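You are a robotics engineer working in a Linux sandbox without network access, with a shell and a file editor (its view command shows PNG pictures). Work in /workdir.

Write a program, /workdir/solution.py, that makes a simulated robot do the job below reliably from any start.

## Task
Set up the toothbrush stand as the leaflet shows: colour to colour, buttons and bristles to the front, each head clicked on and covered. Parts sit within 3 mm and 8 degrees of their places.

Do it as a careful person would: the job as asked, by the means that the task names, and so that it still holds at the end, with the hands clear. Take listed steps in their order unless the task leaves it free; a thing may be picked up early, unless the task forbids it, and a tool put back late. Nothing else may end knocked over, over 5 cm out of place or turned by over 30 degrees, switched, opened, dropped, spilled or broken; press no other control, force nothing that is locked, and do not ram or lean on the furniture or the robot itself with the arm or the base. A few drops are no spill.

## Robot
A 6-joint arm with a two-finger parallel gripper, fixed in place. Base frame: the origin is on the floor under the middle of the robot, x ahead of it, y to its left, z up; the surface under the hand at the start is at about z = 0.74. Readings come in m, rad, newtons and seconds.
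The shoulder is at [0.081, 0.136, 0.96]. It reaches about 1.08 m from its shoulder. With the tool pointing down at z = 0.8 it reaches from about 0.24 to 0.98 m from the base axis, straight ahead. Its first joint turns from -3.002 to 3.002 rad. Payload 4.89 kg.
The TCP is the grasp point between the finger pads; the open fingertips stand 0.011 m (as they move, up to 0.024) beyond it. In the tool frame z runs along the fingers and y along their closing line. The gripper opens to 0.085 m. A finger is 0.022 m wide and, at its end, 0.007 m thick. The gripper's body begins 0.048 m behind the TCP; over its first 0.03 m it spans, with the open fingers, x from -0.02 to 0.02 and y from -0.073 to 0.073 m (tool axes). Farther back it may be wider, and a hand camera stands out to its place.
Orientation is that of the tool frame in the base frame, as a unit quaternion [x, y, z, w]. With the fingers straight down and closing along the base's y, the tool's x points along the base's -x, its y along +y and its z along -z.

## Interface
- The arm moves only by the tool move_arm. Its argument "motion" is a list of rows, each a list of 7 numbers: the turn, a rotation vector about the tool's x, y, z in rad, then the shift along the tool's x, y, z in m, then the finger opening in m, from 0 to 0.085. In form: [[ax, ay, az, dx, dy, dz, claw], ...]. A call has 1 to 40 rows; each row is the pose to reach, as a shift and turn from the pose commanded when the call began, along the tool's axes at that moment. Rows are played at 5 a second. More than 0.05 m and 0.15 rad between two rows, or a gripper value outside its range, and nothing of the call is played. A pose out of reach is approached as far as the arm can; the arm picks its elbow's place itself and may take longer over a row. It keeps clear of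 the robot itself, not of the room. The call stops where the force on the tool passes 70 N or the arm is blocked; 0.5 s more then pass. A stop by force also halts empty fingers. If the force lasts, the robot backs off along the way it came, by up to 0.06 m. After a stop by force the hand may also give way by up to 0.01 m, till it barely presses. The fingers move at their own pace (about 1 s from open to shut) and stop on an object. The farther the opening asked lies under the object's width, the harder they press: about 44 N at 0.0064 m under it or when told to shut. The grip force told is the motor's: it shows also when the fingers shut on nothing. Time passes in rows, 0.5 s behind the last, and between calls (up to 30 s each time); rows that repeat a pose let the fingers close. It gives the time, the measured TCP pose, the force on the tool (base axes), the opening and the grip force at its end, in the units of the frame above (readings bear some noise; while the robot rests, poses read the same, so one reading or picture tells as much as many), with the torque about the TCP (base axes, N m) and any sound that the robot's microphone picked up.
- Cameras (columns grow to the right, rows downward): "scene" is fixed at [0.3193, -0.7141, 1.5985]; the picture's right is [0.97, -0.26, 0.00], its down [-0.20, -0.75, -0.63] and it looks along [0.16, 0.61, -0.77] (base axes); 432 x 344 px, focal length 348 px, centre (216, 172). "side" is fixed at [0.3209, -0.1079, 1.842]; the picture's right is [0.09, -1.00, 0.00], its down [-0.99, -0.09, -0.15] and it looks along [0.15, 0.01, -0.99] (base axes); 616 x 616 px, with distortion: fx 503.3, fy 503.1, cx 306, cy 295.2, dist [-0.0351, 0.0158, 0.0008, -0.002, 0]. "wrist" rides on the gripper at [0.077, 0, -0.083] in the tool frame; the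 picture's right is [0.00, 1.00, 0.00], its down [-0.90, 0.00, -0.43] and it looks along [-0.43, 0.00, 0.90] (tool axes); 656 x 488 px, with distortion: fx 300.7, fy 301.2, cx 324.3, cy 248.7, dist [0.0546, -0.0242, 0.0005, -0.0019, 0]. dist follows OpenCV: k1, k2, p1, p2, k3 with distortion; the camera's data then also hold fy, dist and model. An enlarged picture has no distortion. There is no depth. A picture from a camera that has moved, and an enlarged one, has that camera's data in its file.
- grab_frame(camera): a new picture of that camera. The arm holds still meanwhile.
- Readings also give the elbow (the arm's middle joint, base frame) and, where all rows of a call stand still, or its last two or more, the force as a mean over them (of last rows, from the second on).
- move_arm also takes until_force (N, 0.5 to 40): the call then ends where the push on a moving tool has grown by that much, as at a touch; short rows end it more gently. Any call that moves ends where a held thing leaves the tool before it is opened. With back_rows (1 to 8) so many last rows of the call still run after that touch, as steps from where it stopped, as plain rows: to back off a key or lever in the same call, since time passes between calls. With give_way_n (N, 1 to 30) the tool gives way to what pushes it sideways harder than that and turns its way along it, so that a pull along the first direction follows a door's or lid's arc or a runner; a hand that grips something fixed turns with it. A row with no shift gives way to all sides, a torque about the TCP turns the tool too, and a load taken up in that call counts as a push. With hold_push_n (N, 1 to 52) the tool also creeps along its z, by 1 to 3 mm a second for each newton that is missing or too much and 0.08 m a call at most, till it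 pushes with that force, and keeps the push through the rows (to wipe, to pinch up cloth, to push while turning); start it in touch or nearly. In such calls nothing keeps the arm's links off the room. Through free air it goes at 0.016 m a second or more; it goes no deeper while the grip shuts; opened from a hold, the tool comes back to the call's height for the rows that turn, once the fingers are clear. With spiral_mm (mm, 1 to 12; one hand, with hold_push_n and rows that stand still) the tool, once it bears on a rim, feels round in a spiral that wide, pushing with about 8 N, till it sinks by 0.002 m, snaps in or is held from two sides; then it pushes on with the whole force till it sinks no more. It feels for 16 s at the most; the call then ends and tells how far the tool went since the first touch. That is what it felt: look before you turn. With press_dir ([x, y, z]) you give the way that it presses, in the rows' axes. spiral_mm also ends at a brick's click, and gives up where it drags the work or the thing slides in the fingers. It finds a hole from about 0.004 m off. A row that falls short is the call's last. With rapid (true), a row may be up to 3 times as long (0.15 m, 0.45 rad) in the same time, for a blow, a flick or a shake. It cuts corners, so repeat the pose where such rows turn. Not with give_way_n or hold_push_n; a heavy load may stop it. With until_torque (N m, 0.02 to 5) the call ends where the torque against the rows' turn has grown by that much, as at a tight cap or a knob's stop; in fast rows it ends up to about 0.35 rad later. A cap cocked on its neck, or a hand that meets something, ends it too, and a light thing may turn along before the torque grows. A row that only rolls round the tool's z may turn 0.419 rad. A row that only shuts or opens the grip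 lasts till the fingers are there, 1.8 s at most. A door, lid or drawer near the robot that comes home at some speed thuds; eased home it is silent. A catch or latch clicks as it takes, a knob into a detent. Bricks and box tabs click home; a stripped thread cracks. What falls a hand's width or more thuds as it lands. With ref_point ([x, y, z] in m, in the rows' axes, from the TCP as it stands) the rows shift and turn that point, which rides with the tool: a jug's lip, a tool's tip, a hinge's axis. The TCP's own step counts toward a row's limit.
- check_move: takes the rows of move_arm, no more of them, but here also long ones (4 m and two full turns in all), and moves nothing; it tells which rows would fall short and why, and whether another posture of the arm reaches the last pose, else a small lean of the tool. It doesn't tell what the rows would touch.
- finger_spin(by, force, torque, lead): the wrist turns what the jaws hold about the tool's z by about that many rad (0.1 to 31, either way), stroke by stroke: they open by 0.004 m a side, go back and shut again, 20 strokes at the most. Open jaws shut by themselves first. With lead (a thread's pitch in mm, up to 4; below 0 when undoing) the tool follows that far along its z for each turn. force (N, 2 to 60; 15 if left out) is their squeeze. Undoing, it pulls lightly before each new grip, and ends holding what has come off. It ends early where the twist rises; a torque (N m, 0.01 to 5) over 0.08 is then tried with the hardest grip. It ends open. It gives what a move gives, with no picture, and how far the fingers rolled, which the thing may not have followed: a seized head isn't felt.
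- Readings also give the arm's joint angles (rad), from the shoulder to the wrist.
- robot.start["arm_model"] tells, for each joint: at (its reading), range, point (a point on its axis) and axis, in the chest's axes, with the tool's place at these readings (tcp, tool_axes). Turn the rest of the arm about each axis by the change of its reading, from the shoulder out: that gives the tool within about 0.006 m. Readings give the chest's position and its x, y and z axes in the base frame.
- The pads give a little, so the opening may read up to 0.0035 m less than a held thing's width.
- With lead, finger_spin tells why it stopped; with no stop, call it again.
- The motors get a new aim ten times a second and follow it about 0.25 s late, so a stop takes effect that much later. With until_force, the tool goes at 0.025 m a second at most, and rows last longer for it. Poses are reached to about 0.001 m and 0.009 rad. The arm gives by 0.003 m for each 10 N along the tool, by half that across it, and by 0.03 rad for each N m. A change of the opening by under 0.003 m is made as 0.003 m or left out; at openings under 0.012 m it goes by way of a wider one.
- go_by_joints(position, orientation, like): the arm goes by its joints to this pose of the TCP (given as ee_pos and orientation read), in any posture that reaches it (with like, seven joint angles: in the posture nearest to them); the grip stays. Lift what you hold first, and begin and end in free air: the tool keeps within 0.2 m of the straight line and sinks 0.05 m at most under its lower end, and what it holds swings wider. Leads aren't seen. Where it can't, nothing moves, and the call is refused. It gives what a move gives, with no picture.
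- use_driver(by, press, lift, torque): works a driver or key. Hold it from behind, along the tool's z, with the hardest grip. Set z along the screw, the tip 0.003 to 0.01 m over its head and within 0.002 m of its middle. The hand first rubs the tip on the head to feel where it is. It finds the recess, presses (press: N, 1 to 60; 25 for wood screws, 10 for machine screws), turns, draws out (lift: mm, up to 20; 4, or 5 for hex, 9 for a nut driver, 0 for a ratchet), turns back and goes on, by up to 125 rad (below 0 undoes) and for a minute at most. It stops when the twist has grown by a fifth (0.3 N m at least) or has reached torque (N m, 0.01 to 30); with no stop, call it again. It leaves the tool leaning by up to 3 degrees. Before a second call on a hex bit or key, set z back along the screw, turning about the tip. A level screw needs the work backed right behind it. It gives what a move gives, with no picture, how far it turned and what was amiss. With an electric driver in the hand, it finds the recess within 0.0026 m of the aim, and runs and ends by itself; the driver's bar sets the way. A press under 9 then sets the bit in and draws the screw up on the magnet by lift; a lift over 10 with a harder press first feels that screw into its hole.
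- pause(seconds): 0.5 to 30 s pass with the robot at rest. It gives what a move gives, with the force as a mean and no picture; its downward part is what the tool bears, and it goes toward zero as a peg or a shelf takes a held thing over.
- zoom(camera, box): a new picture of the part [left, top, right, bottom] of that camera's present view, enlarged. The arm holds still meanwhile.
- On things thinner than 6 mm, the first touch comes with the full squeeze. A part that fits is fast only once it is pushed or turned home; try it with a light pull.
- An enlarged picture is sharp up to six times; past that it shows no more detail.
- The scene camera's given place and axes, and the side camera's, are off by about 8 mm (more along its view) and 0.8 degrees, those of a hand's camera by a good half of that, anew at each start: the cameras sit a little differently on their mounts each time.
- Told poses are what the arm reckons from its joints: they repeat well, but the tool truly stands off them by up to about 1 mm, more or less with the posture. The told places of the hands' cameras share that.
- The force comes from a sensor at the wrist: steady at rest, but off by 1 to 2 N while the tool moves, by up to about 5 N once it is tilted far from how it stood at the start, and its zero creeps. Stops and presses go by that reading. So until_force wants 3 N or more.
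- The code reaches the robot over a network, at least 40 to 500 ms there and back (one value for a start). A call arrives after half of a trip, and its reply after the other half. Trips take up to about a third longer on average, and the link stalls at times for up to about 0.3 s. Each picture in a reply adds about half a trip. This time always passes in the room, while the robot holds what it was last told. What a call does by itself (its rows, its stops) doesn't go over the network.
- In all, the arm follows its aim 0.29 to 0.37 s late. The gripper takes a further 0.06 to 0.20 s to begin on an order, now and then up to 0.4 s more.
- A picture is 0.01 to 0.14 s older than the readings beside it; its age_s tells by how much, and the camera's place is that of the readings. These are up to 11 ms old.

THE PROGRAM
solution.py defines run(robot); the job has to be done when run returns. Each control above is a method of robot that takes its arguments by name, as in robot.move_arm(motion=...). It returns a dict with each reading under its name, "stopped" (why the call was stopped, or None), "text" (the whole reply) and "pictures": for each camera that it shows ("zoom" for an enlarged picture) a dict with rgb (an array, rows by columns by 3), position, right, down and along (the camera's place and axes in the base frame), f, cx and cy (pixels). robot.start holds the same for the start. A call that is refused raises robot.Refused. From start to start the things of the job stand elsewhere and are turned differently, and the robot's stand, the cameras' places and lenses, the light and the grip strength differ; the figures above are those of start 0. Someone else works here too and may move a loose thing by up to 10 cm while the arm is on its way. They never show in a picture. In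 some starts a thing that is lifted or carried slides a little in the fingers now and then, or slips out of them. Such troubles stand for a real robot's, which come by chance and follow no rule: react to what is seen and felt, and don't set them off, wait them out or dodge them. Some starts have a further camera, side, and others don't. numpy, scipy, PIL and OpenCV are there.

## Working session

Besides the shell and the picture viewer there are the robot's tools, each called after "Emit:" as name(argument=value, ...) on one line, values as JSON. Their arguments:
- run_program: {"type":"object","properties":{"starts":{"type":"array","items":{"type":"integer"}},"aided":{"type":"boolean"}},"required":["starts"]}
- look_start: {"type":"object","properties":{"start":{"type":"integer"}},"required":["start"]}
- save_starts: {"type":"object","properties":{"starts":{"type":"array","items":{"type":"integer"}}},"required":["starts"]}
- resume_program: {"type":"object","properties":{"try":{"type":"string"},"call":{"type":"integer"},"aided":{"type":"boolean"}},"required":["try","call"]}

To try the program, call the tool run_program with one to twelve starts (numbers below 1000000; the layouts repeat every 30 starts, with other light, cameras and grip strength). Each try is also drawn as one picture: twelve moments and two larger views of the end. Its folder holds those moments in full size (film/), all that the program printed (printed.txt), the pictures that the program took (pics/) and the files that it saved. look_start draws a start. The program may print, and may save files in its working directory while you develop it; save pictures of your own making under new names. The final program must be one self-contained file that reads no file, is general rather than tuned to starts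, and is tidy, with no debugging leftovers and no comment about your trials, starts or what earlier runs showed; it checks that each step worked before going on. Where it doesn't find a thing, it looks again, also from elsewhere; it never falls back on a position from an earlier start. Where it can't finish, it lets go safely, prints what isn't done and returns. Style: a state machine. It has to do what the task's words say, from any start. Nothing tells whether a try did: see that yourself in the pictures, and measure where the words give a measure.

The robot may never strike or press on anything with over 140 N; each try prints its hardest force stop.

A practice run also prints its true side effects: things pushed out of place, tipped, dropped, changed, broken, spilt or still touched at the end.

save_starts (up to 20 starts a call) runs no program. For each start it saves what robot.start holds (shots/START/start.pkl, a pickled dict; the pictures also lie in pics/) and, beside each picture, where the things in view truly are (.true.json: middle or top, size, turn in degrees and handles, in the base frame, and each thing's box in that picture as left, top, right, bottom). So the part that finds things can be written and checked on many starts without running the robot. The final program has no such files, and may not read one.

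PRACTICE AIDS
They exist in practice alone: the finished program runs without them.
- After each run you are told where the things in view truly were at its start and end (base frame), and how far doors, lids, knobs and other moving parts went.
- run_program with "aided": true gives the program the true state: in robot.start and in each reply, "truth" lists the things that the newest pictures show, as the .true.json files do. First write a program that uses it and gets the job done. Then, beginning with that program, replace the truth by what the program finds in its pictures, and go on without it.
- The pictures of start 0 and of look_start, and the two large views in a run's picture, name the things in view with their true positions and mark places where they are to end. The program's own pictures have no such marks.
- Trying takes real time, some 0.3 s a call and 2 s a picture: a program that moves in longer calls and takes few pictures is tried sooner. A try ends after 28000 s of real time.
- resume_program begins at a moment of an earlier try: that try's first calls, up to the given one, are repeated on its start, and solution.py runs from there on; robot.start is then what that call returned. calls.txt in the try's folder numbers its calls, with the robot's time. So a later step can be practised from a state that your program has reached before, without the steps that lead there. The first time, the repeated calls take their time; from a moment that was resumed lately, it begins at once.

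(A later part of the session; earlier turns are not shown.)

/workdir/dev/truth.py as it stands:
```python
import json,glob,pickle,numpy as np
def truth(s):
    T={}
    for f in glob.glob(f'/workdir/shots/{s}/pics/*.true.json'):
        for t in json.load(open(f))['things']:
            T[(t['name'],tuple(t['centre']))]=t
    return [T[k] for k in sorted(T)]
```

```bash
cd /workdir && cat dev/p4_*.py; cat dev/harness.py; cat dev/build.py
```

```text
# ------------------------------------------------------------------ what stands where

LEAST_MATCH = {"handle": 0.42, "cup": 0.3, "tube": 0.3, "floss": 0.2, "cover": 0.25, "head": 0.3}
PLAY, FARTHEST = 0.1, 1.06


class World:
    """The stand, the leaflet, the parts and their places, as last seen.

    mistaken: (name, pose) where a close look didn't show the part; rack: where heads were taken from;
    bare: free spots of the table; upset: something has been dropped.
    """

    def __init__(self):
        self.parts, self.slots = make_parts(), make_slots()
        self.stand = self.leaflet = None
        self.others, self.mistaken, self.rack, self.bare = [], [], [], np.zeros((0, 2))
        self.upset = False

    @property
    def table(self):
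        return TABLE_Z if self.stand is None else self.stand.t[2]

    @property
    def placed(self):
        return [p for p in self.parts if p.slot]

    def known(self, without=()):
        return [p for p in self.parts if p.pose is not None and p not in without]

    def place_of(self, slot, under=None):
        """Where the slot's part belongs: on the stand or the part under it, as measured or in that pose."""
        x, y, z = slot.offset
        if slot.base is None:
            return (under or self.stand) @ Pose(slot.offset)
        return Pose((under or slot.base.part.pose)(z * UP) + self.stand.R @ [x, y, 0], self.stand.R)

    def move_stand(self, pose):
        for part in self.placed:
            part.pose = pose @ self.stand.inverse() @ part.pose
        self.stand = pose

    def put(self, part, slot, pose):
        part.pose, part.slot, slot.part = pose, slot, part

    def take(self, part):
        """The part is no longer in a place, nor is what was on it."""
        slot = part.slot
        for other in self.placed:
            if slot and (other is part or other.slot.rests_on(slot)):
                other.slot.part, other.slot.seated, other.slot.done, other.slot = None, False, False, None

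    def lose(self, part):
        self.take(part)
        part.pose, self.upset = None, True

    def on_stand(self, point, margin=0.0):
        return (abs(self.stand.inverse()(point)[:2]) < STAND_HALF + margin).all()

    def obstacles(self, without=()):
        rows = [(0.6, 0, 0, 2, 2, 0, self.table, 0)]
        for part in self.known(without) + self.others:
            rows += blocks_of(part, PLAY)
        if self.stand is not None:
            rows.append((*self.stand.t[:2], self.stand.yaw, *STAND_HALF, 0, self.table + STAND_TOP, PLAY))
        if self.leaflet is not None:
            for k in range(12):
                low, high = (leaflet_points([0], [v])[0] for v in (k / 12, (k + 1) / 12))
                middle = self.leaflet([0, low[1] + 0.1, 0])
                rows.append((*middle[:2], self.leaflet.yaw, LEAFLET_WIDTH / 2, 0.1, 0.006, self.table + high[2], 0))
        return Obstacles(rows)

    # ---- checking what is known

    def mask(self, view, part, solids=()):
        """Where the part isn't hidden by the hand, those solids, or parts that stand before or on it."""
        limit = apart(part.middle, view.camera.t) - 0.01
        before = [p for p in self.known([part]) if apart(p.middle, view.camera.t) < limit
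                  or p.slot and part.slot and p.slot.rests_on(part.slot)]
        return view.hidden_by([s for p in before for s in solids_of(p)] + list(solids))

    def stand_mask(self, view, without=(), solids=()):
        return view.hidden_by([s for p in self.known(without) for s in solids_of(p)] + list(solids))

    def missing(self, view, parts):
        """Those of the parts that the view should show and doesn't."""
        gone = []
        for part in parts:
            shape, mask = part.shape, self.mask(view, part)
            free, weight = view.lookup(view.project(part.pose(shape.skin)), mask), facing(shape, part.pose, view)
            if (free * weight).mean() > max(0.7 * weight.mean(), 0.07):
                score = match(shape, part.pose, [view], grid(0.006, 0.003), [mask], strict=False).max()
                dbg('   there?', part.name, score)
                if score < 0.1:
                    gone.append(part)
        return gone

    def vanished(self, view, point):
        """The parts near point that the view shows to be gone. Each is told only once."""
        gone = self.missing(view, [p for p in self.known() if apart(p.middle, point) < 0.22 and not self.mistakes(p, p.pose)])
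        self.mistaken += [(p.name, p.pose) for p in gone]
        return gone

    def settle_doubts(self, views):
        """A part that couldn't be made out in its place counts as there if it was felt to go home and the survey shows it."""
        for part in [p for p in self.placed if p.doubtful]:
            if part.slot and part.slot.seated and sum(len(self.missing(view, [part])) for view in views) < 2:
                part.doubtful, part.slot.done = False, True
            else:
                self.lose(part)

    def mistakes(self, part, pose):
        """How often such a part was looked for in vain in that pose."""
        middle = part.shape.middle
        return sum(name == part.name and apart(pose(middle), at(middle)) < 0.015 and abs(at.lean - pose.lean) < 0.5
                   for name, at in self.mistaken)

    def stand_stays(self, views):
        """Whether the survey shows the stand where it was."""
        near = [v for v in views if v.lookup(v.project(self.stand.t))[-1] > 0]
        fit = fit_edges(stand_edges, self.stand, near, [.004, .004, 0, 0, 0, .02], [self.stand_mask(v) for v in near], (.004, .002))
        corners = box(*zip(-STAND_HALF, STAND_HALF), [0])
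        dbg('   stand stays?', fit.share, fit.count, apart(fit.pose(corners), self.stand(corners)).max())
        return fit.good and apart(fit.pose(corners), self.stand(corners)).max() < 0.002

    def is_bare(self, view, point, solids):
        """Whether no part's colour shows on the table round that point. Red is left out: wood in shadow looks so."""
        uv = view.project(grid(0.03, 0.004) + [*point[:2], self.table])
        seen = view.lookup(uv)[view.lookup(uv, view.hidden_by(solids)) > 0]
        dbg('   bare?', len(seen), seen.mean(0).round(2) if len(seen) else '')
        return len(seen) < 20 or seen[:, 1:LABELS.index("orange")].sum(1).mean() < 0.08

    # ---- close views

    def supports(self, part):
        """The heights of what a loose part may stand on."""
        on_table = part.support < self.table + RACK_TOP + 0.002
        return [self.table, self.table + RACK_TOP] if part.kind == "head" and on_table else [part.support]

    def locate(self, part, view, reach, solids=()):
        """Fits a standing part, loose or in its place, to a close view."""
        shape, pose, mask = part.shape, part.pose, self.mask(view, part, solids)
        sunk = part.slot is not None and part.slot.base is None
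        model = part_edges(shape, part.yaw_known, (part.slot.depth + 0.001 if sunk else 0, 1))
        if part.kind == "tube" and not part.yaw_known:
            pose = best_pose(model, shape, [pose.spun(a) for a in rad(np.arange(0, 180, 6))], view, grid(reach, 0.001), mask)
            reach = 0.002
        poses, tilt, pivot = [pose], 0, pose(shape.height * UP)
        if part.kind == "cover" and part.slot:
            tilt = 0.1
            poses = [nudged(pose, np.r_[0, 0, 0, a, 0, 0], pivot, self.stand.R) for a in rad(np.arange(-9, 10, 3))]
        elif part.slot is None:
            poses = [pose.at_height(z) for z in self.supports(part)]
        pose = best_pose(model, shape, poses, view, grid(reach, 0.0007), mask)
        fit = fit_edges(model, pose, [view], [.002, .002, 0, tilt, tilt, 0.1 * (part.kind == "tube")], [mask], pivot=pivot)
        fit.colour, fit.mask = float(match(shape, fit.pose, [view], masks=[mask], strict=False)[0]), mask
        dbg('   locate', part.name, 'moved', (fit.pose.t - part.pose.t)[:2] * 1000, 'at', fit.pose.t[:2], 'yaw %.1f' % np.degrees(fit.pose.yaw), 'share', fit.share, fit.count, 'colour', fit.colour)
        return fit

    def height_over_seat(self, head, view):
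        """How far a head on its shaft stands over its seat."""
        seat = self.place_of(head.slot)
        shifts = (grid(0.001, 0.0005)[:, None] + np.outer(np.arange(0, 0.024, 0.0005), UP)).reshape(-1, 3)
        return best_pose(part_edges(head.shape), head.shape, [seat], view, shifts, self.mask(view, head)).t[2] - seat.t[2]

    def examine(self, part, views):
        """The best fit to close views among all ways in which the part can rest there."""
        shape, (x, y, _) = part.shape, part.middle
        masks, model, fits = [self.mask(v, part) for v in views], part_edges(shape), []
        for lean, support in product(shape.leans, self.supports(part)):
            lying = 0 < lean < np.pi
            quarters = rad(np.arange(0, 360, 10)).reshape(4, -1) if lying or part.kind == "tube" else [[0]]
            for yaws in quarters:
                poses = [shape.resting(x, y, support, lean, yaw) for yaw in yaws]
                pose, _ = slide_to_match(shape, roughly_match(shape, poses, views, masks)[0], views, 0.012 if lying else 0.02, masks)
                middle = pose(shape.middle)
                turns = np.arange(-0.12, 0.121, 0.002 / shape.length) if len(yaws) > 1 else [0]
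                shifts = grid(0.004, 0.0008)
                if lying:
                    shifts = (grid(0.018, 0.001, [pose.R[:, 2] * [1, 1, 0]])[:, None] + grid(0.004, 0.0008, [pose.R[:, 0]])).reshape(-1, 3)
                pose = best_pose(model, shape, [pose.swung(a, middle) for a in turns], views[0], shifts, masks[0])
                fit = fit_edges(model, pose, views, [.002, .002, .0005, .02 * lying, 0, .05 * (len(yaws) > 1)], masks,
                                (.002, .001, .0006), middle, about_z(pose.yaw))
                fit.colour = float(match(shape, fit.pose, views, masks=masks)[0])
                dbg('   examine', part.name, 'lean %.0f yaw %.0f' % (np.degrees(fit.pose.lean), np.degrees(fit.pose.yaw)), fit.pose(shape.middle), 'share', fit.share, fit.count, 'colour', fit.colour)
                fits.append(fit)
        return max(fits, key=lambda f: f.merit)

    # ---- reading a survey

    def read(self, views):
        """Finds all loose parts anew, the large ones first, so that they explain their colours away."""
        plan = Plan(views, self.table)
        self.leaflet = find_leaflet(plan) or self.leaflet
        self.others, self.bare = self.find_buckets(plan), plan.bare()
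        settled = self.placed + self.others
        drawn = [self.stand(ring(STAND_TOP, RING_RADIUS + 0.002, count=12) + [x, RING_Y, 0]) for x in RING_X.values()]
        if self.leaflet is not None:
            drawn.append(self.leaflet(leaflet_points([-0.97, 0.97], [0.05, 1])))
        masks = [v.hidden_by(drawn + [s for p in settled for s in solids_of(p)]) for v in views]
        loose = [p for p in self.parts if p.slot is None]
        for name in dict.fromkeys(p.name for p in loose):
            alike = [p for p in loose if p.name == name]
            sure = [p.pose for p in alike if p.pose is not None and not p.doubtful and not p.fallen]

            def stayed(pose):
                return pose.lean < 0.1 and any(apart(pose.t, old.t) < 0.008 for old in sure)

            guesses = self.guesses(alike[0], plan, masks, settled, [0.0])
            if sum(stayed(pose) or not self.upset for _, pose in guesses) < len(alike):
                guesses += self.guesses(alike[0], plan, masks, settled, alike[0].shape.leans[1:])
            guesses.sort(key=lambda g: -g[0] - 0.2 * (self.upset and stayed(g[1])))
            for part in alike:
                guesses = [(score, pose) for score, pose in guesses if self.is_free(part, pose, settled)]
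                part.pose, part.yaw_known = guesses[0][1] if guesses else None, False
                dbg('   read', part.name, *[(round(s, 2), p(part.shape.middle).round(3).tolist(), round(np.degrees(p.lean))) for s, p in guesses[:2]])
                if part.pose is not None:
                    part.doubtful = part.fallen or self.upset and not stayed(part.pose)
                    settled.append(part)
                    for view, mask in zip(views, masks):
                        for solid in solids_of(part):
                            view.paint(mask, solid, 0)

    def find_buckets(self, plan):
        masks = [v.free for v in plan.views]
        fits = [slide_to_match(BUCKET, upright(*xy, self.table), plan.views, 0.03)
                for xy in plan.spots(BUCKET, upright(0, 0, self.table))[:2]]
        return [Part("bucket", BUCKET, pose=pose) for pose, score in fits
                if score > 0.35 and on_wood(pose.t, BUCKET.radius, plan.views, masks) > 0.2]

    def is_free(self, part, pose, settled):
        """Whether the part can be there: in reach, and not inside another thing."""
        shape = part.shape
        axis, room = pose(np.outer(np.linspace(0.2, 0.8, 7), shape.height * UP)), shape.sections[0, 1] * 0.5
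        middle = pose(shape.middle)
        if apart(middle, [0, 0]) > FARTHEST:
            return False
        if self.on_stand(middle, room) and axis[:, 2].min() < self.table + STAND_TOP:
            return False
        if self.leaflet is not None:
            x, y, _ = self.leaflet.inverse()(middle)
            if abs(x) < LEAFLET_WIDTH / 2 and y > 0:
                return False
        for other in settled:
            spine = other.pose(np.outer(np.linspace(0.1, 0.9, 9), other.shape.height * UP))
            if apart(axis[:, None], spine).min() < other.shape.sections[0, 1] + room:
                return False
        return True

    def guesses(self, part, plan, masks, settled, leans):
        """Likely poses of such a part with those leans, as (score, pose)."""
        shape, views, found = part.shape, plan.views, []
        supports = [0.0] + [RACK_TOP] * (part.kind == "head") + [STAND_TOP] * self.upset
        coloured = shape.skin[shape.labels == shape.colour, 2].mean() * UP
        for lean, support in product(leans, supports):
            turns = rad(np.arange(0, 360, 15) if 0 < lean < np.pi else np.arange(0, 180, 20) if part.kind == "tube" else [0])
            model, tried = shape.resting(0, 0, self.table + support, lean), 0
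            for xy in plan.spots(shape, model):
                spot = np.r_[xy, self.table]
                pose = model.shifted((spot - model(coloured)) * [1, 1, 0])
                if self.on_stand(spot, 0.02 if support == STAND_TOP else -0.02) != (support == STAND_TOP):
                    continue
                poses = [p for p in (pose.swung(a, spot) for a in turns) if self.is_free(part, p, settled)]
                if not poses or support < STAND_TOP and on_wood(spot, shape.radius, views, masks) < 0.25:
                    continue
                tried += 1
                if tried > (20 if lean == 0 else 8):
                    break
                pose, score = roughly_match(shape, poses, views, masks)
                if score < 0.08:
                    continue
                pose, score = slide_to_match(shape, pose, views, 0.012, masks)
                if score > LEAST_MATCH[part.kind]:
                    found.append((score - self.doubt(part, pose, views, masks), pose))
        return found

    def doubt(self, part, pose, views, masks):
        """What counts against a guess: few views of it, and close looks there that showed nothing."""
        seen = sum(v.lookup(v.project(pose(part.shape.skin)), mask).mean() for v, mask in zip(views, masks))
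        return 0.25 * max(2 - seen, 0) + 0.35 * self.mistakes(part, pose)


# ---- debug harness
import pickle as _pk, time as _time, traceback as _tb
_LOG=[]; _T0=_time.time(); _JOB=[None]
_vinit=View.__init__
def _vi(self,picture,position,opening,rig):
    _vinit(self,picture,position,opening,rig)
    P=dict(picture); P['rgb']=cv2.imencode('.png',P['rgb'])[1]; j=_JOB[0]
    import sys as _s
    f=_s._getframe(2); tag=[]
    while f and len(tag)<3 and f.f_code.co_name not in('run','_run'): tag.append(f.f_code.co_name); f=f.f_back
    ps=lambda p:None if p is None else (p.t.copy(),p.R.copy())
    P.update(ee=list(position),w=opening,tag='<'.join(tag),corr=rig.correction.copy(),white=np.array(rig.white),call=j.arm.robot._n,
      part=j.part and j.world.parts.index(j.part),held=ps(j.plan.held) if j.holding else None,stand=ps(j.world.stand),leaflet=ps(j.world.leaflet),poses=[ps(p.pose) for p in j.world.parts],slots=[p.slot and j.world.slots.index(p.slot) for p in j.world.parts])
    self.index=len(_LOG); _LOG.append(P)
View.__init__=_vi
_jinit=Job.__init__
def _ji(self,robot):
    _JOB[0]=self; _jinit(self,robot)
Job.__init__=_ji
_run=run
def run(robot):
    np.set_printoptions(suppress=True,precision=4,linewidth=200)
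    try: _run(robot)
    except Exception: print(_tb.format_exc()[-700:]); dbg(_tb.format_exc())
    st={k:v for k,v in robot.start.items()}
    _pk.dump((st,_LOG),open('log.pkl','wb'))
    print('pictures',len(_LOG),'real %.0f s'%(_time.time()-_T0))
_DBG=open('dbg.txt','w',buffering=1)
def dbg(*a):
    print('[%d]'%_JOB[0].arm.robot._n,*[('%.4f'%x if isinstance(x,float) else x) for x in a],file=_DBG)
_TRUE={}
def _note(reply):
    T=reply.get('truth') if isinstance(reply,dict) else None
    if not T: return
    _JOB[0]._truth=T
    for t in T:
        if 'centre' not in t: continue
        c=np.array(t['centre']); old=_TRUE.setdefault(t['name'],[])
        if not any(np.linalg.norm(c-o)<0.0025 for o in old):
            if old and _JOB[0].arm.robot._n>36: dbg('   TRUE',t['name'],c,t.get('yaw'),{k:v for k,v in t.items() if k not in('name','centre','yaw','box','size','handles')} or '')
            old.append(c)
_pic=Arm.picture
def _picture(self,*a,**k):
    r=self.robot
    class Spy:
        def __getattr__(s,n):
            f=getattr(r,n)
            if n not in('grab_frame','zoom'): return f
            def g(**kw):
                out=f(**kw); _JOB[0]._truth=None; _note(out); return out
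            return g
    self.robot=Spy()
    try: v=_pic(self,*a,**k)
    finally: self.robot=r
    _LOG[-1]['truth']=getattr(_JOB[0],'_truth',None)
    return v
Arm.picture=_picture
import sys,glob
s=''.join(open(f).read() for f in sorted(glob.glob('/workdir/dev/p[0-9]_*.py')))
if len(sys.argv)>1:
    s+=open('/workdir/dev/harness.py').read()
    for f in sys.argv[2:]: s+='\n'+open(f).read()
else:
    import re
    s=''.join(l for l in s.splitlines(True) if not l.lstrip().startswith('dbg('))
open('/workdir/solution.py','w').write(s); compile(s,'solution.py','exec')
```

```bash
cd /workdir && sed -n 1,330p dev/p2_*.py
```

```text
# ------------------------------------------------------------------ pictures

# Hue range (degrees, in log chromaticity about white) and least saturation of each colour.
HUES = {"red": (-29, 8, .34), "yellow": (-96, -71, .34), "green": (-156, -98, .22), "blue": (92, 152, .2),
        "teal": (160, 202, .3), "purple": (22, 84, .1)}
COLLAR_HUES = {"red": -14, "yellow": -83, "green": -133, "blue": 125}
# Weights of log red, green and blue that grow from each colour towards white.
PALLOR = {"red": (-1, .7, .3), "yellow": (-.4, -.6, 1), "green": (.7, -1, .3), "blue": (1, 0, -1)}
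WOOD_CHROMA, STAND_CHROMA = np.array([0.27, -0.27]), np.array([0.05, -0.03])


def ramp(x, middle, width):
    return np.clip((x - middle) / width + 0.5, 0, 1)


def chroma(rgb):
    log = np.log(np.asarray(rgb, np.float32) + 6)
    return log[..., 0] - log[..., 1], log[..., 2] - log[..., 1]


def camera_axes(picture):
    return Rotation.from_matrix(np.array([picture[k] for k in ("right", "down", "along")]).T).as_matrix()


class Rig:
    """The wrist camera: its told mount on the tool, the correction to that, and its white point."""

    def __init__(self, start):
        tool = Pose(start["ee_pos"], Rotation.from_quat(start["orientation"]).as_matrix())
        picture = start["pictures"]["wrist"]
        self.told = tool.inverse() @ Pose(picture["position"], camera_axes(picture))
        self.correction = np.zeros(6)
        self.white = np.zeros(2)
        self.f, self.centre = picture["f"], np.array([picture["cx"], picture["cy"]])
        self.size = np.array(picture["rgb"].shape[1::-1])

    def mount(self, correction=None):
        c = self.correction if correction is None else correction
        return self.told @ Pose(c[:3], rotation(c[3:]))


class View:
    """A wrist picture with the tool's pose.

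    free is 1 where the hand doesn't hide the room; layers holds one map for each label and, last, free.
    """

    def __init__(self, picture, position, opening, rig):
        self.tool = Pose(position, camera_axes(picture) @ rig.told.R.T)
        self.rig, self.opening = rig, opening
        self.f = np.array([picture["f"], picture.get("fy", picture["f"])])
        self.centre = np.array([picture["cx"], picture["cy"]]) - 0.5
        self.dist = picture.get("dist", np.zeros(5))
        self.image = cv2.GaussianBlur(np.asarray(picture["rgb"], np.float32), (0, 0), 0.8)
        self.size = np.array(self.image.shape[1::-1])
        self.refresh()

    def refresh(self):
        """Takes over the rig's present calibration."""
        self.camera = self.tool @ self.rig.mount()
        gain = np.exp([-self.rig.white[0], 0, -self.rig.white[1]])
        a, b = chroma(np.minimum(self.image * (gain / gain.min()), 255))
        hue, sat = np.degrees(np.arctan2(b, a)), np.hypot(a, b)
        lit = ramp(self.image.max(2), 22, 14)

        def within(low, high):
            return ramp((high - low) / 2 - abs(wrap(hue - (high + low) / 2, 360)), 0, 8) * lit

        maps = [within(low, high) * ramp(sat, least, least * 0.5) for low, high, least in HUES.values()]
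        brown = within(-72, -30)
        samples = sat[(brown > 0.5) & (sat > 0.16)]
        wood = np.clip(np.percentile(samples, 40), 0.25, 0.55) if samples.size > 5000 else 0.38
        orange, pale = ramp(sat, 1.6 * wood, 0.5 * wood), ramp(-sat, -0.6 * wood, 0.35 * wood)
        maps += [brown * orange, pale * ramp(self.image.max(2), 55, 30), brown * (1 - orange) * (1 - pale)]
        self.free = np.ones(sat.shape, np.float32)
        for block in finger_blocks(self.opening):
            self.paint(self.free, self.tool(block_points(block, 1.0)), 0)
        self.layers = np.dstack([np.rint(m * self.free * 255).astype(np.uint8) for m in maps + [self.free]])

    @cached_property
    def slopes(self):
        """The change of the three colours to the right, then downward, with dark parts brought up."""
        smooth = cv2.GaussianBlur(self.image, (0, 0), 1.6)
        level = np.sqrt(smooth.mean(2, keepdims=True) / 120 + 0.1)
        return (np.dstack(np.gradient(smooth, axis=(1, 0))) / level).astype(np.float32)

    def project(self, points, camera=None):
        camera = camera or self.camera
        q = (np.asarray(points) - camera.t) @ camera.R
        depth = np.maximum(q[..., 2], 0.005)
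        x, y = q[..., 0] / depth, q[..., 1] / depth
        k1, k2, p1, p2, _ = self.dist
        r2 = np.minimum(x * x + y * y, 2.5)
        g = 1 + k1 * r2 + k2 * r2 * r2
        xd, yd = np.clip(x, -2, 2), np.clip(y, -2, 2)
        return np.stack([x * g + 2 * p1 * xd * yd + p2 * (r2 + 2 * xd * xd),
                         y * g + 2 * p2 * xd * yd + p1 * (r2 + 2 * yd * yd)], -1) * self.f + self.centre

    def scale(self, point):
        """Pixels for each metre at that point."""
        return self.f[0] / max((point - self.camera.t) @ self.camera.R[:, 2], 0.02)

    def paint(self, image, points, value):
        hull = cv2.convexHull(np.clip(self.project(points), -2e4, 2e4).round().astype(np.int32))
        cv2.fillConvexPoly(image, hull, value)

    def hidden_by(self, solids):
        """1 where none of those convex point sets nor the hand is seen."""
        free = self.free.copy()
        for points in solids:
            self.paint(free, points, 0)
        return free

    def lookup(self, uv, image=None):
        """The nearest pixels of layers (0 to 1), or of that image; 0 outside the picture."""
        image, gain = (self.layers, 1 / 255) if image is None else (image, 1)
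        ij = np.rint(uv).astype(int)
        inside = ((ij >= 0) & (ij < self.size)).all(-1) * np.float32(gain)
        ij = np.clip(ij, 0, self.size - 1)
        values = image[ij[..., 1], ij[..., 0]]
        return values * (inside if image.ndim == 2 else inside[..., None])

    def colours(self, uv):
        flat = uv.reshape(-1, 2).T[::-1]
        return np.stack([map_coordinates(self.image[..., k], flat, order=1, mode="nearest")
                         for k in range(3)], -1).reshape(uv.shape[:-1] + (3,))

    def edges(self, uv, normals, reach):
        """The clearest edge within reach pixels along each normal: its offset and its strength."""
        steps = np.arange(-reach - 1.5, reach + 1.51, 0.5)
        profile = self.colours(uv[:, None] + normals[:, None] * steps[:, None])
        level = np.sqrt(profile.mean((1, 2)) / 120 + 0.1)[:, None]
        slope = np.linalg.norm(profile[:, 2:] - profile[:, :-2], axis=2) / level
        steps = steps[1:-1]
        peaks = (slope[:, 1:-1] >= slope[:, :-2]) & (slope[:, 1:-1] > slope[:, 2:])
        k = (peaks * slope[:, 1:-1] * np.exp(-0.6 * (steps[1:-1] / reach) ** 2)).argmax(1) + 1
        i = np.arange(len(k))
        a, b, c = slope[i, k - 1], slope[i, k], slope[i, k + 1]
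        return steps[k] + 0.25 * (a - c) / np.minimum(a - 2 * b + c, -1e-6), b * peaks[i, k - 1]


def solids_of(part, pose=None):
    """Convex point sets that cover the part."""
    pose, sections = pose or part.pose, part.shape.sections
    return [pose(np.vstack([ring(z, a + 0.001, b + 0.001, 16) for z, a, b in pair]))
            for pair in zip(sections, sections[1:])]


# ------------------------------------------------------------------ matching colours

def outline(hulls, pose, view, spacing):
    """Points on the hulls' silhouettes (in the part's frame) and their outward normals in the picture."""
    points, normals = [], []
    for hull, (low, high) in hulls:
        uv = view.project(pose(hull))
        order = cv2.convexHull(uv.astype(np.float32), returnPoints=False).ravel()
        order = np.append(order, order[0])
        length = np.r_[0, np.cumsum(np.linalg.norm(np.diff(uv[order], axis=0), axis=1))]
        at = np.arange(0, length[-1], max(spacing * view.scale(pose(hull.mean(0))), 1.5))
        k = np.clip(np.searchsorted(length, at, "right") - 1, 0, len(order) - 2)
        share = ((at - length[k]) / np.maximum(length[k + 1] - length[k], 1e-9))[:, None]
        p = hull[order[k]] * (1 - share) + hull[order[k + 1]] * share
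        n = unit(uv[order[k + 1]] - uv[order[k]])[:, ::-1] * [1, -1]
        n *= np.sign(((uv[order[k]] - uv.mean(0)) * n).sum(1))[:, None]
        keep = (p[:, 2] >= low - 1e-6) & (p[:, 2] <= high)
        points.append(p[keep])
        normals.append(n[keep])
    return np.vstack(points), np.vstack(normals)


def facing(shape, pose, view):
    """How squarely the camera looks onto each point of the skin: 0 to 1."""
    return np.maximum((unit(view.camera.t - pose(shape.skin)) * (shape.normals @ pose.R.T)).sum(1), 0)


def match(shape, pose, views, shifts=((0, 0, 0),), masks=None, strict=True):
    """How well the pictures' colours fit the part at pose plus each shift: up to 1.

    Its own colours on its skin count for it, and its main colour just outside against it.
    Other parts' colours may hide it, so they count little. strict: each of its colours has to show.
    """
    shifts = np.asarray(shifts, float)[:, None]
    groups = [shape.labels == label for label in np.unique(shape.labels)]
    hits, seen = np.zeros((2, len(groups), len(shifts)))
    spill, around = np.zeros((2, len(shifts)))
    for index, view in enumerate(views):
        free = view.free if masks is None else masks[index]
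        skin = pose(shape.skin)
        uv = view.project(skin + shifts)
        values, weight = view.lookup(uv), view.lookup(uv, free) * facing(shape, pose, view)
        own = values[:, np.arange(len(skin)), shape.labels]
        other = np.clip(values[..., :WHITE].sum(-1) - values[..., shape.colour], 0, 1)
        for g, group in enumerate(groups):
            hits[g] += (own * weight)[:, group].sum(1) / group.sum()
            seen[g] += (weight * (1 - 0.75 * other))[:, group].sum(1) / group.sum()
        points, normals = outline(shape.hulls, pose, view, 0.006)
        gap = max(2.0, 0.003 * view.scale(pose.t))
        uv = view.project(pose(points) + shifts) + normals * gap
        weight = view.lookup(uv, free)
        spill += (view.lookup(uv)[..., shape.colour] * weight).sum(1)
        around += weight.sum(1)
    shown = np.prod(hits / (seen + 0.02), 0) ** (1 / len(groups)) if strict else hits.sum(0) / (seen.sum(0) + 0.02)
    return shown - 0.7 * spill / (around + 1)


def grid(reach, step, axes=((1, 0, 0), (0, 1, 0))):
    line = np.arange(-round(reach / step), round(reach / step) + 1) * step
    return np.stack(np.meshgrid(*[line] * len(axes)), -1).reshape(-1, len(axes)) @ np.array(axes, float)


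def best_shift(scores, shifts):
    weight = np.maximum(scores - (scores.max() - 0.03), 0)
    return weight @ shifts / weight.sum()


def slide_to_match(shape, pose, views, reach, masks=None):
    """The level shift of pose, up to reach, at which the colours fit best: (pose, score)."""
    for extent, step in ((reach, max(reach / 5, 0.002)), (max(reach / 5, 0.002), max(reach / 15, 0.001))):
        shifts = grid(extent, step)
        scores = match(shape, pose, views, shifts, masks)
        pose = pose.shifted(best_shift(scores, shifts))
    return pose, float(scores.max())


def roughly_match(shape, poses, views, masks):
    """The one of those poses that fits best after a rough shift, far along its axis if it lies: (pose, score)."""
    results = []
    for pose in poses:
        along, shifts = pose.R[:, 2] * [1, 1, 0], grid(0.008, 0.008)
        if np.linalg.norm(along) > 0.5:
            shifts = np.outer(np.linspace(-0.48, 0.48, 9) * shape.height, along)[:, None] + grid(0.007, 0.007, [np.cross(UP, along)])
        scores = match(shape, pose, views, shifts.reshape(-1, 3), masks)
        results.append((pose.shifted(shifts.reshape(-1, 3)[scores.argmax()]), float(scores.max())))
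    return max(results, key=lambda r: r[1])


class Plan:
    """The table as a grid, onto which the views' colour maps are laid at any height."""
    STEP = 0.004

    def __init__(self, views, table, low=(0.15, -0.85), high=(1.15, 0.7)):
        self.views, self.table = views, table
        self.xy = np.stack(np.meshgrid(*[np.arange(a, b, self.STEP) for a, b in zip(low, high)]), -1)
        self.cache = {}

    def level(self, height):
        """Each label's share among the views that see the point at that height."""
        if height not in self.cache:
            points = np.dstack([self.xy, np.full(self.xy.shape[:2], self.table + height)])
            total = sum(view.lookup(view.project(points)) for view in self.views)
            self.cache[height] = (total[..., :-1] / (total[..., -1:] + 0.3)).astype(np.float32)
        return self.cache[height]

    def blur(self, image, size):
        return cv2.GaussianBlur(image, (0, 0), size / self.STEP)

    def spots(self, shape, pose):
        """Places where the main colour shows as it would on the part in that pose, the clearest first."""
        z = pose(shape.skin[shape.labels == shape.colour] * UP)[:, 2] - self.table
        heights = np.unique(np.round(np.linspace(z.min(), z.max(), 5) / 0.012)) * 0.012
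        image = np.mean([self.level(h)[..., shape.colour] for h in heights], 0)
        image = self.blur(image, shape.radius * 0.45) - 0.6 * self.blur(image, shape.radius * 2.5)
        top = (image == maximum_filter(image, 7)) & (image > 0.04) & (self.blur(self.level(0)[..., WOOD], 0.04) > 0.08)
        return self.xy[top][np.argsort(-image[top])]

    def bare(self):
        """Points of the table that have nothing but wood round them."""
        wood = minimum_filter(self.blur(self.level(0)[..., WOOD], 0.012), 31)
        return self.xy[::5, ::5][wood[::5, ::5] > 0.4]


# ------------------------------------------------------------------ fitting edges

@dataclass
class Fit:
    """A fitted pose, with the share and count of the model's edge points that were found there."""
    pose: Pose
    share: float
    count: int
    edges: list = field(default_factory=list)
    colour: float = 1.0
    mask: np.ndarray = None

    @property
    def good(self):
        return self.share > 0.4 and self.count > 20 and self.colour > 0.05

    @property
    def merit(self):
        return self.share + 0.3 * self.colour


def faces(pose, side, view):
    """How squarely that side of the part is turned to the camera, seen along its axis: -1 to 1."""
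    return float(unit(pose.inverse()(view.camera.t) * [1, 1, 0]) @ side)


def part_edges(shape, yaw_known=False, span=(0, 1)):
    """A function that gives the part's visible edge points between those heights, and their normals in a view."""
    def edges(pose, view):
        hulls = shape.hulls + [(hull, z) for hull, z, side in shape.details
                               if side is None or yaw_known and faces(pose, side, view) > 0.6]
        points, normals = ([x] for x in outline(hulls, pose, view, min(0.0015, shape.radius / 8)))
        for z, radius, end in shape.circles:
            p = ring(z, radius, count=int(np.clip(radius * 4000, 32, 80)))
            out = unit(p * [1, 1, 0])
            sight = unit(pose.inverse()(view.camera.t) - p)
            near = ((out * sight).sum(1) > 0.1 * np.hypot(*sight.T[:2])) & (end >= 0)
            keep = near | (end * sight[:, 2] > 0.1)
            points.append(p[keep])
            normals.append(curve_normals(view, pose, p[keep], np.cross(UP, out[keep])))
        points, normals = np.vstack(points), np.vstack(normals)
        keep = (points[:, 2] >= span[0] - 1e-6) & (points[:, 2] <= span[1])
        return points[keep], normals[keep]
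    return edges


def flattened(model, across, give):
    """The model of a part that is squeezed by that share along across."""
    def edges(pose, view):
        points, normals = model(pose, view)
        return points - give * np.outer(points @ across, across), normals
    return edges


def curve_normals(view, pose, points, tangents):
    return unit(view.project(pose(points + tangents * 1e-4)) - view.project(pose(points)))[:, ::-1] * [1, -1]
```

```bash
cd /workdir && sed -n 330,620p dev/p2_*.py; cat dev/lib.py; cat dev/ov.py
```

```text
def stand_edges(pose, view):
    """The outer edges of the four rings and the rim of the top."""
    circle = ring(STAND_TOP, RING_RADIUS, count=40)
    points = [circle + [x, RING_Y, 0] for x in RING_X.values()]
    tangents = [np.cross(UP, unit(circle * [1, 1, 0]))] * 4
    for along, count in ((0, 40), (1, 20)):
        for side in (-1, 1):
            p = np.full((count, 3), STAND_TOP)
            p[:, along] = np.linspace(-0.96, 0.96, count) * STAND_HALF[along]
            p[:, 1 - along] = side * STAND_HALF[1 - along]
            points.append(p)
            tangents.append(np.tile(np.eye(3)[along], (count, 1)))
    points = np.vstack(points)
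    return points, curve_normals(view, pose, points, np.vstack(tangents))


def nudged(pose, step, pivot, axes):
    """The pose shifted by step[:3] and turned by step[3:] about pivot, along those axes."""
    R = rotation(axes @ step[3:])
    return Pose(pivot + R @ (pose.t - pivot) + axes @ step[:3], R @ pose.R)


def fit_edges(model, pose, views, freedom, masks=None, reaches=(0.001, 0.0006), pivot=None, axes=np.eye(3)):
    """Moves pose till the model's edges lie on those of the pictures.

    freedom tells how far each of the three shifts and turns is expected to be off; 0 holds it.
    """
    freedom = np.asarray(freedom, float)
    loose = freedom > 0
    pivot = pose.t if pivot is None else pivot
    x, found, errors, total = np.zeros(loose.sum()), [], np.zeros(0), 0

    def moved(values):
        step = np.zeros(6)
        step[loose] = values * freedom[loose]
        return nudged(pose, step, pivot, axes)

    def misfit(values):
        at = moved(values)
        return np.concatenate([((v.project(at(p)) - uv) * n).sum(1) / tolerance for v, p, uv, n, tolerance in found])

    def cost(values):
        e = misfit(values)
        return np.r_[np.sign(e) * np.sqrt(np.log1p(e * e)), 2 * values]

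    for reach in reaches:
        at, found, total = moved(x), [], 0
        for index, view in enumerate(views):
            points, normals = model(at, view)
            scale, uv = view.scale(at.t), view.project(at(points))
            pixels = max(1.5, reach * scale)
            free = view.free if masks is None else masks[index]
            clear = np.all([view.lookup(uv + normals * k * (pixels + 1), free) > 0 for k in (-1, 0, 1)], 0)
            if not clear.any():
                continue
            points, normals, uv = points[clear], normals[clear], uv[clear]
            offset, strength = view.edges(uv, normals, pixels)
            good = strength > 3.5
            tolerance = max(0.35, reach * scale / 4) * np.sqrt(1 + 8 / strength[good])
            found.append((view, points[good], (uv + normals * offset[:, None])[good], normals[good], tolerance))
            total += len(points)
        if sum(len(f[1]) for f in found) < 12:
            return Fit(pose, 0.0, 0)
        if loose.any():
            x = least_squares(cost, x, max_nfev=25).x
        errors = misfit(x)
    count = int((abs(errors) < 1.5).sum())
    return Fit(moved(x), count / total, count, found)


def edge_support(model, pose, view, shifts, mask):
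    """The share of the model's edge points that lie on an edge of the picture, at pose plus each shift."""
    points, normals = model(pose, view)
    uv = view.project(pose(points) + shifts[:, None])
    slopes, weight = view.lookup(uv, view.slopes), view.lookup(uv, mask)
    across = slopes[..., :3] * normals[:, :1] + slopes[..., 3:] * normals[:, 1:]
    along = slopes[..., :3] * normals[:, 1:] - slopes[..., 3:] * normals[:, :1]
    strength = np.maximum(np.linalg.norm(across, axis=-1) - np.linalg.norm(along, axis=-1), 0)
    return (strength / (strength + 2.5) * weight).sum(1) / (weight.sum(1) + 0.15 * len(points) + 1)


def best_pose(model, shape, poses, view, shifts, mask):
    """The one among those poses, plus one of the shifts, whose edges and colours fit best."""
    results = []
    for pose in poses:
        scores = edge_support(model, pose, view, shifts, mask)
        top = np.argsort(-scores)[:12]
        scores = scores[top] + 0.25 * match(shape, pose, [view], shifts[top], [mask])
        results.append((scores.max(), pose.shifted(shifts[top[scores.argmax()]])))
    return max(results, key=lambda r: r[0])[1]


def fit_held(part, pose, give, view):
    """Fits the part in the fingers, which was at pose and may since have slid down or swung between the pads."""
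    tool, mask = view.tool, view.free
    across, axis = tool.R[:, 1], pose.R[:, 2]
    axes = np.c_[unit(np.cross(across, axis)), across, axis]
    model = flattened(part_edges(part.shape, part.yaw_known), across @ pose.R, give)
    slides = np.outer(np.arange(-0.030, 0.0121, 0.001), axis)
    slides = (slides[:, None] + grid(0.0006, 0.0006, axes.T[:2])).reshape(-1, 3)
    swings = [nudged(pose, np.r_[0, 0, 0, 0, a, 0], tool.t, axes) for a in np.arange(-0.2, 0.2, 0.0012 / part.shape.length)]
    starts = [pose] + [best_pose(model, part.shape, poses, view, slides, mask) for poses in ([pose], swings)]
    fits = [fit_edges(model, start, [view], [.0006, .0004, .0015, .006, .012, 0], [mask], (.0015, .001, .0006), tool.t, axes)
            for start in starts]
    dbg('   held', part.name, *['| foot %s turn %s share %.2f %d' % (((f.pose.t - pose.t) @ axes * 1000).round(1), np.degrees(turn_of(f.pose.R @ pose.R.T) @ axes).round(1)[:2], f.share, f.count) for f in fits])
    fit = fits[np.argmax([f.share for f in fits] - np.array([0, 0.02, 0.08]))]
    fit.colour = float(match(part.shape, fit.pose, [view], strict=False)[0])
    return fit


def calibrate(rig, stand, views, masks):
    """Fits the camera's mount and the stand's pose to views of the stand from several sides.

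    Returns the stand's pose and the mean misfit in metres; None if too few views show it.
    """
    found = []
    for view, mask in zip(views, masks):
        pose, _ = slide_stand(stand, [view], 0.024, [mask])
        fit = fit_edges(stand_edges, pose, [view], [.01, .01, .01, .02, .02, .03], [mask], (.004, .002, .001, .0006))
        if fit.share > 0.55 and fit.count > 80:
            _, points, uv, normals, tolerance = fit.edges[0]
            good = abs(((view.project(fit.pose(points)) - uv) * normals).sum(1)) < 2 * tolerance
            found.append((view, points[good], uv[good], normals[good]))
    if len(found) < 4:
        return None

    def misfit(x):
        pose, mount = upright(*x[:4]), rig.mount(x[4:])
        return np.concatenate([((v.project(pose(p), v.tool @ mount) - uv) * n).sum(1) / v.scale(pose.t)
                               for v, p, uv, n in found])

    x = least_squares(lambda x: np.r_[misfit(x) / 0.0005, x[4:] / 0.01],
                      np.r_[stand.t, stand.yaw, rig.correction], loss="soft_l1", x_scale=1e-3).x
    rig.correction = x[4:]
    return upright(*x[:4]), float(abs(misfit(x)).mean())


# ------------------------------------------------------------------ finding things

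def stand_match(pose, views, shifts=((0, 0, 0),), masks=None):
    """How well the four coloured rings show at pose plus each shift: up to 1."""
    shifts = np.asarray(shifts, float)[:, None]
    hits, seen = np.zeros((2, len(shifts)))
    for index, view in enumerate(views):
        free = view.free if masks is None else masks[index]
        for label, x in enumerate(RING_X.values()):
            on, off = (view.project(pose(ring(STAND_TOP, r, count=16) + [x, RING_Y, 0]) + shifts)
                       for r in ((RING_RADIUS + RING_INNER) / 2, RING_RADIUS + 0.0035))
            weight = view.lookup(on, free)
            hits += (np.maximum(view.lookup(on)[..., label] - view.lookup(off)[..., label], 0) * weight).sum(1)
            seen += weight.sum(1)
    return hits / (seen + 4)


def slide_stand(pose, views, reach, masks=None):
    for extent, step in ((reach, 0.002), (0.002, 0.001)):
        shifts = grid(extent, step)
        for _ in range(2):
            scores = stand_match(pose, views, shifts, masks)
            pose = pose.shifted(best_shift(scores, shifts))
            turned = [Pose(pose.t, about_z(a) @ pose.R) for a in np.linspace(-1, 1, 9) * step * 25]
            pose = turned[np.argmax([stand_match(p, views, masks=masks)[0] - 1e-4 * abs(k - 4) for k, p in enumerate(turned)])]
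    return pose, float(stand_match(pose, views, masks=masks)[0])


def find_stand(plan):
    """The stand's pose from its four rings, or None."""
    radius = np.hypot(*np.meshgrid(*[np.arange(-8, 9) * plan.STEP] * 2))
    on, off = abs(radius - 0.019) < 0.005, (radius < 0.009) | (abs(radius - 0.030) < 0.003)
    kernel = (on / on.sum() - 0.7 * off / off.sum()).astype(np.float32)
    rings = [np.sqrt(np.maximum(cv2.filter2D(plan.level(STAND_TOP)[..., k], -1, kernel), 0)) for k in range(4)]
    guesses = []
    for yaw in rad(np.arange(0, 360, 3)):
        image = 0
        for layer, x in zip(rings, RING_X.values()):
            dx, dy, _ = about_z(yaw) @ [x, RING_Y, 0] / plan.STEP
            image = image + cv2.warpAffine(layer, np.float32([[1, 0, -dx], [0, 1, -dy]]), layer.shape[::-1])
        guesses.append((image.max(), *plan.xy.reshape(-1, 2)[image.argmax()], yaw))
    score, x, y, yaw = max(guesses)
    return slide_stand(upright(x, y, plan.table, yaw), plan.views, 0.004)[0] if score > 0.9 else None


def leaflet_points(across, along):
    u, v = (g.ravel() for g in np.meshgrid(across, along))
    return np.c_[u * LEAFLET_WIDTH / 2, np.outer(v * LEAFLET_LENGTH, [np.cos(LEAFLET_SLOPE), np.sin(LEAFLET_SLOPE)])]


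def find_leaflet(plan):
    """The pose of the middle of the leaflet's lower edge: a leaning white sheet before wood."""
    inside = np.vstack([leaflet_points(np.linspace(-.96, .96, 7), [.02, .08]), leaflet_points([-.96, .96], [.25, .45, .65, .85]),
                        leaflet_points([-.5, 0, .5], [.45, .9])])
    outside = np.vstack([leaflet_points([-1.07, 1.07], [.05, .25, .45, .65, .85]),
                         leaflet_points(np.linspace(-.96, .96, 7), [0]) - [0, 0.015, 0]])

    def search(pose, reach, step, turns):
        shifts, results = grid(reach, step), []
        for turn in turns:
            at, shares = Pose(pose.t, about_z(turn) @ pose.R), []
            for points in (inside, outside):
                total = sum(v.lookup(v.project(at(points) + shifts[:, None])).sum(1) for v in plan.views)
                shares.append(total[:, WHITE] / (total[:, -1] + 8))
            score = shares[0] - shares[1]
            results.append((score.max(), at.shifted(shifts[score.argmax()])))
        return max(results, key=lambda r: r[0])

    _, pose = search(upright(0.82, 0, plan.table, -np.pi / 2), 0.33, 0.022, rad(np.arange(-48, 49, 8)))
    score, pose = search(pose, 0.03, 0.006, rad(np.arange(-8, 9, 2)))
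    return pose if score > 0.3 else None


AROUND = ring(0, 1.0, count=360)


def pallor(part, view, mask, radius, heights):
    """For each degree round the part: how near to white it is at those heights, and how well that is seen."""
    uv = view.project(part.pose(AROUND * radius + np.outer(heights, UP)[:, None]))
    free = view.lookup(uv, mask)
    square = (unit((part.pose.inverse()(view.camera.t) - radius * AROUND) * [1, 1, 0]) * AROUND).sum(1)
    pale = (np.log(view.colours(uv) + 6) @ PALLOR[part.colour] * free).sum(0) / (free.sum(0) + 1e-6)
    return pale, ramp(square, 0.55, 0.5) * ramp(free.mean(0), 0.3, 0.2)


def front_yaw(part, score, band):
    """The yaw at which the part's front lies at the score's peak, and that peak."""
    weight = np.maximum(score - score.max() + band, 0) * (AROUND @ AROUND[score.argmax()] > 0.88)
    return part.pose.yaw + heading(weight @ AROUND) + np.pi / 2, float(score.max())


def button_yaw(part, view, mask):
    """A handle's yaw, and how clearly it shows: its plate is paler than the body under and over it."""
    plate, seen = pallor(part, view, mask, 0.0146, np.linspace(0.056, 0.080, 8))
    body, also = pallor(part, view, mask, 0.0143, np.r_[0.036:0.047:0.002, 0.108:0.113:0.002])
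    seen = np.minimum(seen, also)
    between = np.arccos(np.clip(AROUND @ AROUND.T, -1, 1))
    on, off = ramp(-between, -rad(24), rad(8)), ramp(-abs(between - rad(37)), -rad(10), rad(4))
    full = max((on @ ((plate - body) * seen) / (on @ seen + 4)).max(), 0.4)
    plate = ramp((plate - body) / full, 0.55, 0.5) * seen
    return front_yaw(part, on @ plate / (on @ seen + 10) - off @ plate / (off @ seen + 1), 0.1)


def tuft_yaw(part, view, mask):
    """A head's yaw, and how clearly it shows: its coloured tuft stands between white bristles."""
    pale, seen = pallor(part, view, mask, 0.0066, np.linspace(0.056, 0.066, 11))
    pale = uniform_filter1d(pale, 13, mode="wrap")
    score = 2 * (np.minimum(np.roll(pale, 30), np.roll(pale, -30)) - pale) * seen
    return front_yaw(part, score, max(score.max() / 2, 0.01))


def collar_colour(part, view, mask):
    """The colour of a head's collar, judged against its white neck, which is lit in the same way."""
    shape, uv = part.shape, view.project(part.pose(part.shape.skin))
    weight = view.lookup(uv, mask) * facing(shape, part.pose, view) ** 2 + 1e-9
    tints = np.array(chroma(view.colours(uv)))
    collar, neck = (np.average(tints, 1, weight * group) for group in (shape.labels != WHITE, shape.labels == WHITE))
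    hue = np.degrees(heading(collar - neck))
    return min(COLLAR_HUES, key=lambda colour: abs(wrap(hue - COLLAR_HUES[colour], 360)))


def white_point(stand, views):
    """The white point, from the stand's top where it isn't overexposed, or None."""
    points = stand(np.array([[x, y, STAND_TOP] for x in np.linspace(-0.115, 0.115, 30) for y in (-0.008, -0.004, 0)]))
    colours = np.vstack([v.colours(v.project(points))[v.lookup(v.project(points))[:, -1] > 0] for v in views])
    colours = colours[(colours.max(1) < 245) & (colours.max(1) > 90)]
    return np.median(chroma(colours), 1) - STAND_CHROMA if len(colours) > 60 else None


def wood_white_point(views):
    """A first white point, from the colour of the table."""
    points = grid(0.15, 0.01) * [1, 2.5, 1] + [0.65, -0.1, TABLE_Z]
    colours = np.vstack([v.colours(v.project(points))[v.lookup(v.project(points))[:, -1] > 0] for v in views])
    return np.median(chroma(colours), 1) - WOOD_CHROMA


def on_wood(point, radius, views, masks):
    """The share of wood round a place on the table: low where the table has ended."""
    points = point + ring(0, radius + 0.012, count=24)
    wood, seen = 0, 1
    for view, free in zip(views, masks):
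        uv = view.project(points)
        values, weight = view.lookup(uv), view.lookup(uv, free)
        wood += (values[:, WOOD] * weight).sum()
        seen += (weight * (1 - np.clip(values[:, :WHITE].sum(1), 0, 1))).sum()
    return wood / seen

import sys,time,glob; sys.path[:0]=['/workdir','/workdir/dev']
exec(compile(''.join(open(f).read() for f in sorted(glob.glob('/workdir/dev/p[0-9]_*.py'))),'all','exec'))
from truth import *; from mont import mont
np.set_printoptions(suppress=True,linewidth=200,precision=3)
def dbg(*a): print(*a)
PAL=np.array([(255,0,0),(255,255,0),(0,200,0),(0,0,255),(0,255,255),(255,0,255),(255,128,0),(255,255,255),(70,50,30)],np.float32)
def show(v): return np.clip(v.layers[...,:9]@PAL/255,0,255).astype(np.uint8)[...,::-1].copy()
def raw(P): return cv2.imdecode(P['rgb'],1)[...,::-1].copy()
def load(run):
    st,L=pickle.load(open(glob.glob(f'/workdir/runs/{run}*/log.pkl')[0] if '/' not in run else run,'rb')); return st,L
def view(P,rig,own=True):
    if own: rig.correction=P['corr'].copy(); rig.white=P['white'].copy()
    Q=dict(P); Q['rgb']=cv2.imdecode(P['rgb'],1); v=View(Q,P['ee'],P['w'],rig); v.P=P; return v
def ps(x): return None if x is None else Pose(*x)
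def truth_of(p,T):
    key={'handle':p.colour+' toothbrush h','head':p.colour+' brush','cover':'cover'}.get(p.kind,p.kind)
    return np.array([t['centre'][:2]+[t['yaw']] for t in T if key in t['name']]).reshape(-1,3)
def draw(im,v,pts,col=(0,0,255),s=1):
    for u in v.project(pts): cv2.circle(im,tuple(int(x) for x in np.rint((u+.5)*s*16-8)),8,col,-1,cv2.LINE_AA,4)
from lib import *
import types
def setup(st,P):
    job=Job(types.SimpleNamespace(start=st)); w=job.world; v=view(P,job.arm.rig); w.stand=ps(P['stand']); w.leaflet=ps(P['leaflet'])
    for p,x,s in zip(w.parts,P['poses'],P['slots']):
        p.pose=ps(x); p.yaw_known=True
        if s is not None: p.slot=w.slots[s]; p.slot.part=p
    job.part=None if P['part'] is None else w.parts[P['part']]
    return job,v
def drawfit(im,v,fit):
    for _,p,uv,n,tol in fit.edges:
        e=((v.project(fit.pose(p))-uv)*n).sum(1)/tol
        for u,k in zip(v.project(fit.pose(p)),e): cv2.circle(im,tuple(int(x) for x in np.rint(u*16)),14,(0,255,0) if abs(k)<1.5 else (0,0,255),-1,cv2.LINE_AA,4)
def overlay(st,P):
    job,v=setup(st,P); im=raw(P); p=job.part
    if p is not None and P['f']>330:
        if P['held'] is not None:
            job.plan=Grasp(GRIPS[p.kind][0],ps(P['held'])); job.arm.reply=dict(ee_pos=v.tool.t,orientation=Rotation.from_matrix(v.tool.R).as_quat()); f=job.fit_held(v)
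        else:
            if 'inspect' in P['tag']: p.yaw_known=False
            f=job.world.locate(p,v,.008)
        pts,_=part_edges(p.shape)(f.pose,v); draw(im,v,f.pose(pts),(255,0,0)); drawfit(im,v,f)
    cv2.putText(im,'%d %s'%(P['call'],P['tag'][:24]),(4,18),0,.6,(0,0,0),2); return im
if __name__=='__main__':
    ims=[]
    for a in sys.argv[3:]:
        run,calls=a.split(':'); st,L=load(run); ims+=[overlay(st,min(L,key=lambda P:abs(P['call']-int(c)))) for c in calls.split(',')]
    mont(ims,'/tmp/m.png',int(sys.argv[1]),float(sys.argv[2]))
```

View /workdir/start0/pics/000_side.png

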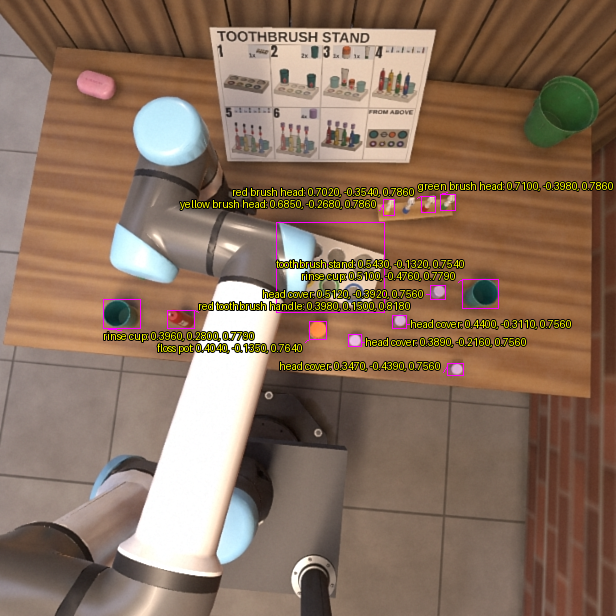

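```bash
cd /workdir && ls runs | tr '\n' ' '; echo; for r in runs/02[23]_*; do echo "== $r"; grep -E "TROUBLE" $r/dbg.txt | cut -c1-150; done; echo; grep -nE "TRUE toothbrush stand" runs/0*/dbg.txt | cut -c1-170 | head -20
```

```text
002_start1 003_start0 004_start0 005_start19 006_start1 006_start10 006_start13 006_start14 006_start17 006_start2 006_start3 006_start5 006_start7 006_start9 007_start13 007_start14 007_start17 007_start3 008_start14 009_start14 010_start14 011_start14 012_start14 013_start14 014_start14 015_start14 015_start3 016_start14 016_start3 017_start30 017_start31 017_start32 017_start34 017_start35 017_start36 017_start37 017_start38 018_start14 019_start30 019_start31 019_start35 019_start37 020_start33 020_start39 020_start46 021_start33 021_start40 021_start41 021_start46 022_start32 022_start33 022_start34 022_start36 022_start37 022_start38 022_start39 022_start40 022_start41 022_start42 022_start43 022_start46 023_start33 023_start37 023_start39 023_start40 023_start43 023_start44 023_start45 023_start47 024_start66 024_start68 024_start69 024_start70 024_start72 024_start76 
== runs/022_start32
[73] !! TROUBLE GRASP the fingers didn't shut on the floss
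[175] !! TROUBLE CARRY the arm was stopped (stopped in row 4: the held thing left the tool; the commanded pose is now the measured one)
[230] !! TROUBLE AIM the green handle can't be made out in the fingers
== runs/022_start33
== runs/022_start34
== runs/022_start36
== runs/022_start37
== runs/022_start38
== runs/022_start39
== runs/022_start40
== runs/022_start41
[283] !! TROUBLE GRASP the fingers didn't shut on the cover
== runs/022_start42
== runs/022_start43
== runs/022_start46
== runs/023_start33
== runs/023_start37
[167] !! TROUBLE CARRY the arm was stopped (stopped in row 11: the held thing left the tool; the commanded pose is now the measured one)
== runs/023_start39
== runs/023_start40
== runs/023_start43
[69] !! TROUBLE AIM the place for the cup isn't where it was
[119] !! TROUBLE CARRY the arm was stopped (stopped in row 11: the held thing left the tool; the commanded pose is now the measured one)
== runs/023_start44
[73] !! TROUBLE GRASP the fingers didn't shut on the floss
[283] !! TROUBLE CARRY the arm was stopped (stopped in row 9: the held thing left the tool; the commanded pose is now the measured one)
== runs/023_start45
[146] !! TROUBLE CARRY the arm was stopped (stopped in row 10: the held thing left the tool; the commanded pose is now the measured one)
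== runs/023_start47
[442] !! TROUBLE AIM the cover can't be made out in the fingers
[474] !! TROUBLE AIM the cover can't be made out in the fingers

runs/023_start43/dbg.txt:82:[51]    TRUE toothbrush stand [ 0.67  -0.006  0.754] -91.0000 {'tilt': 0, 'foot_top_z': [0.74, 0.768]}
```

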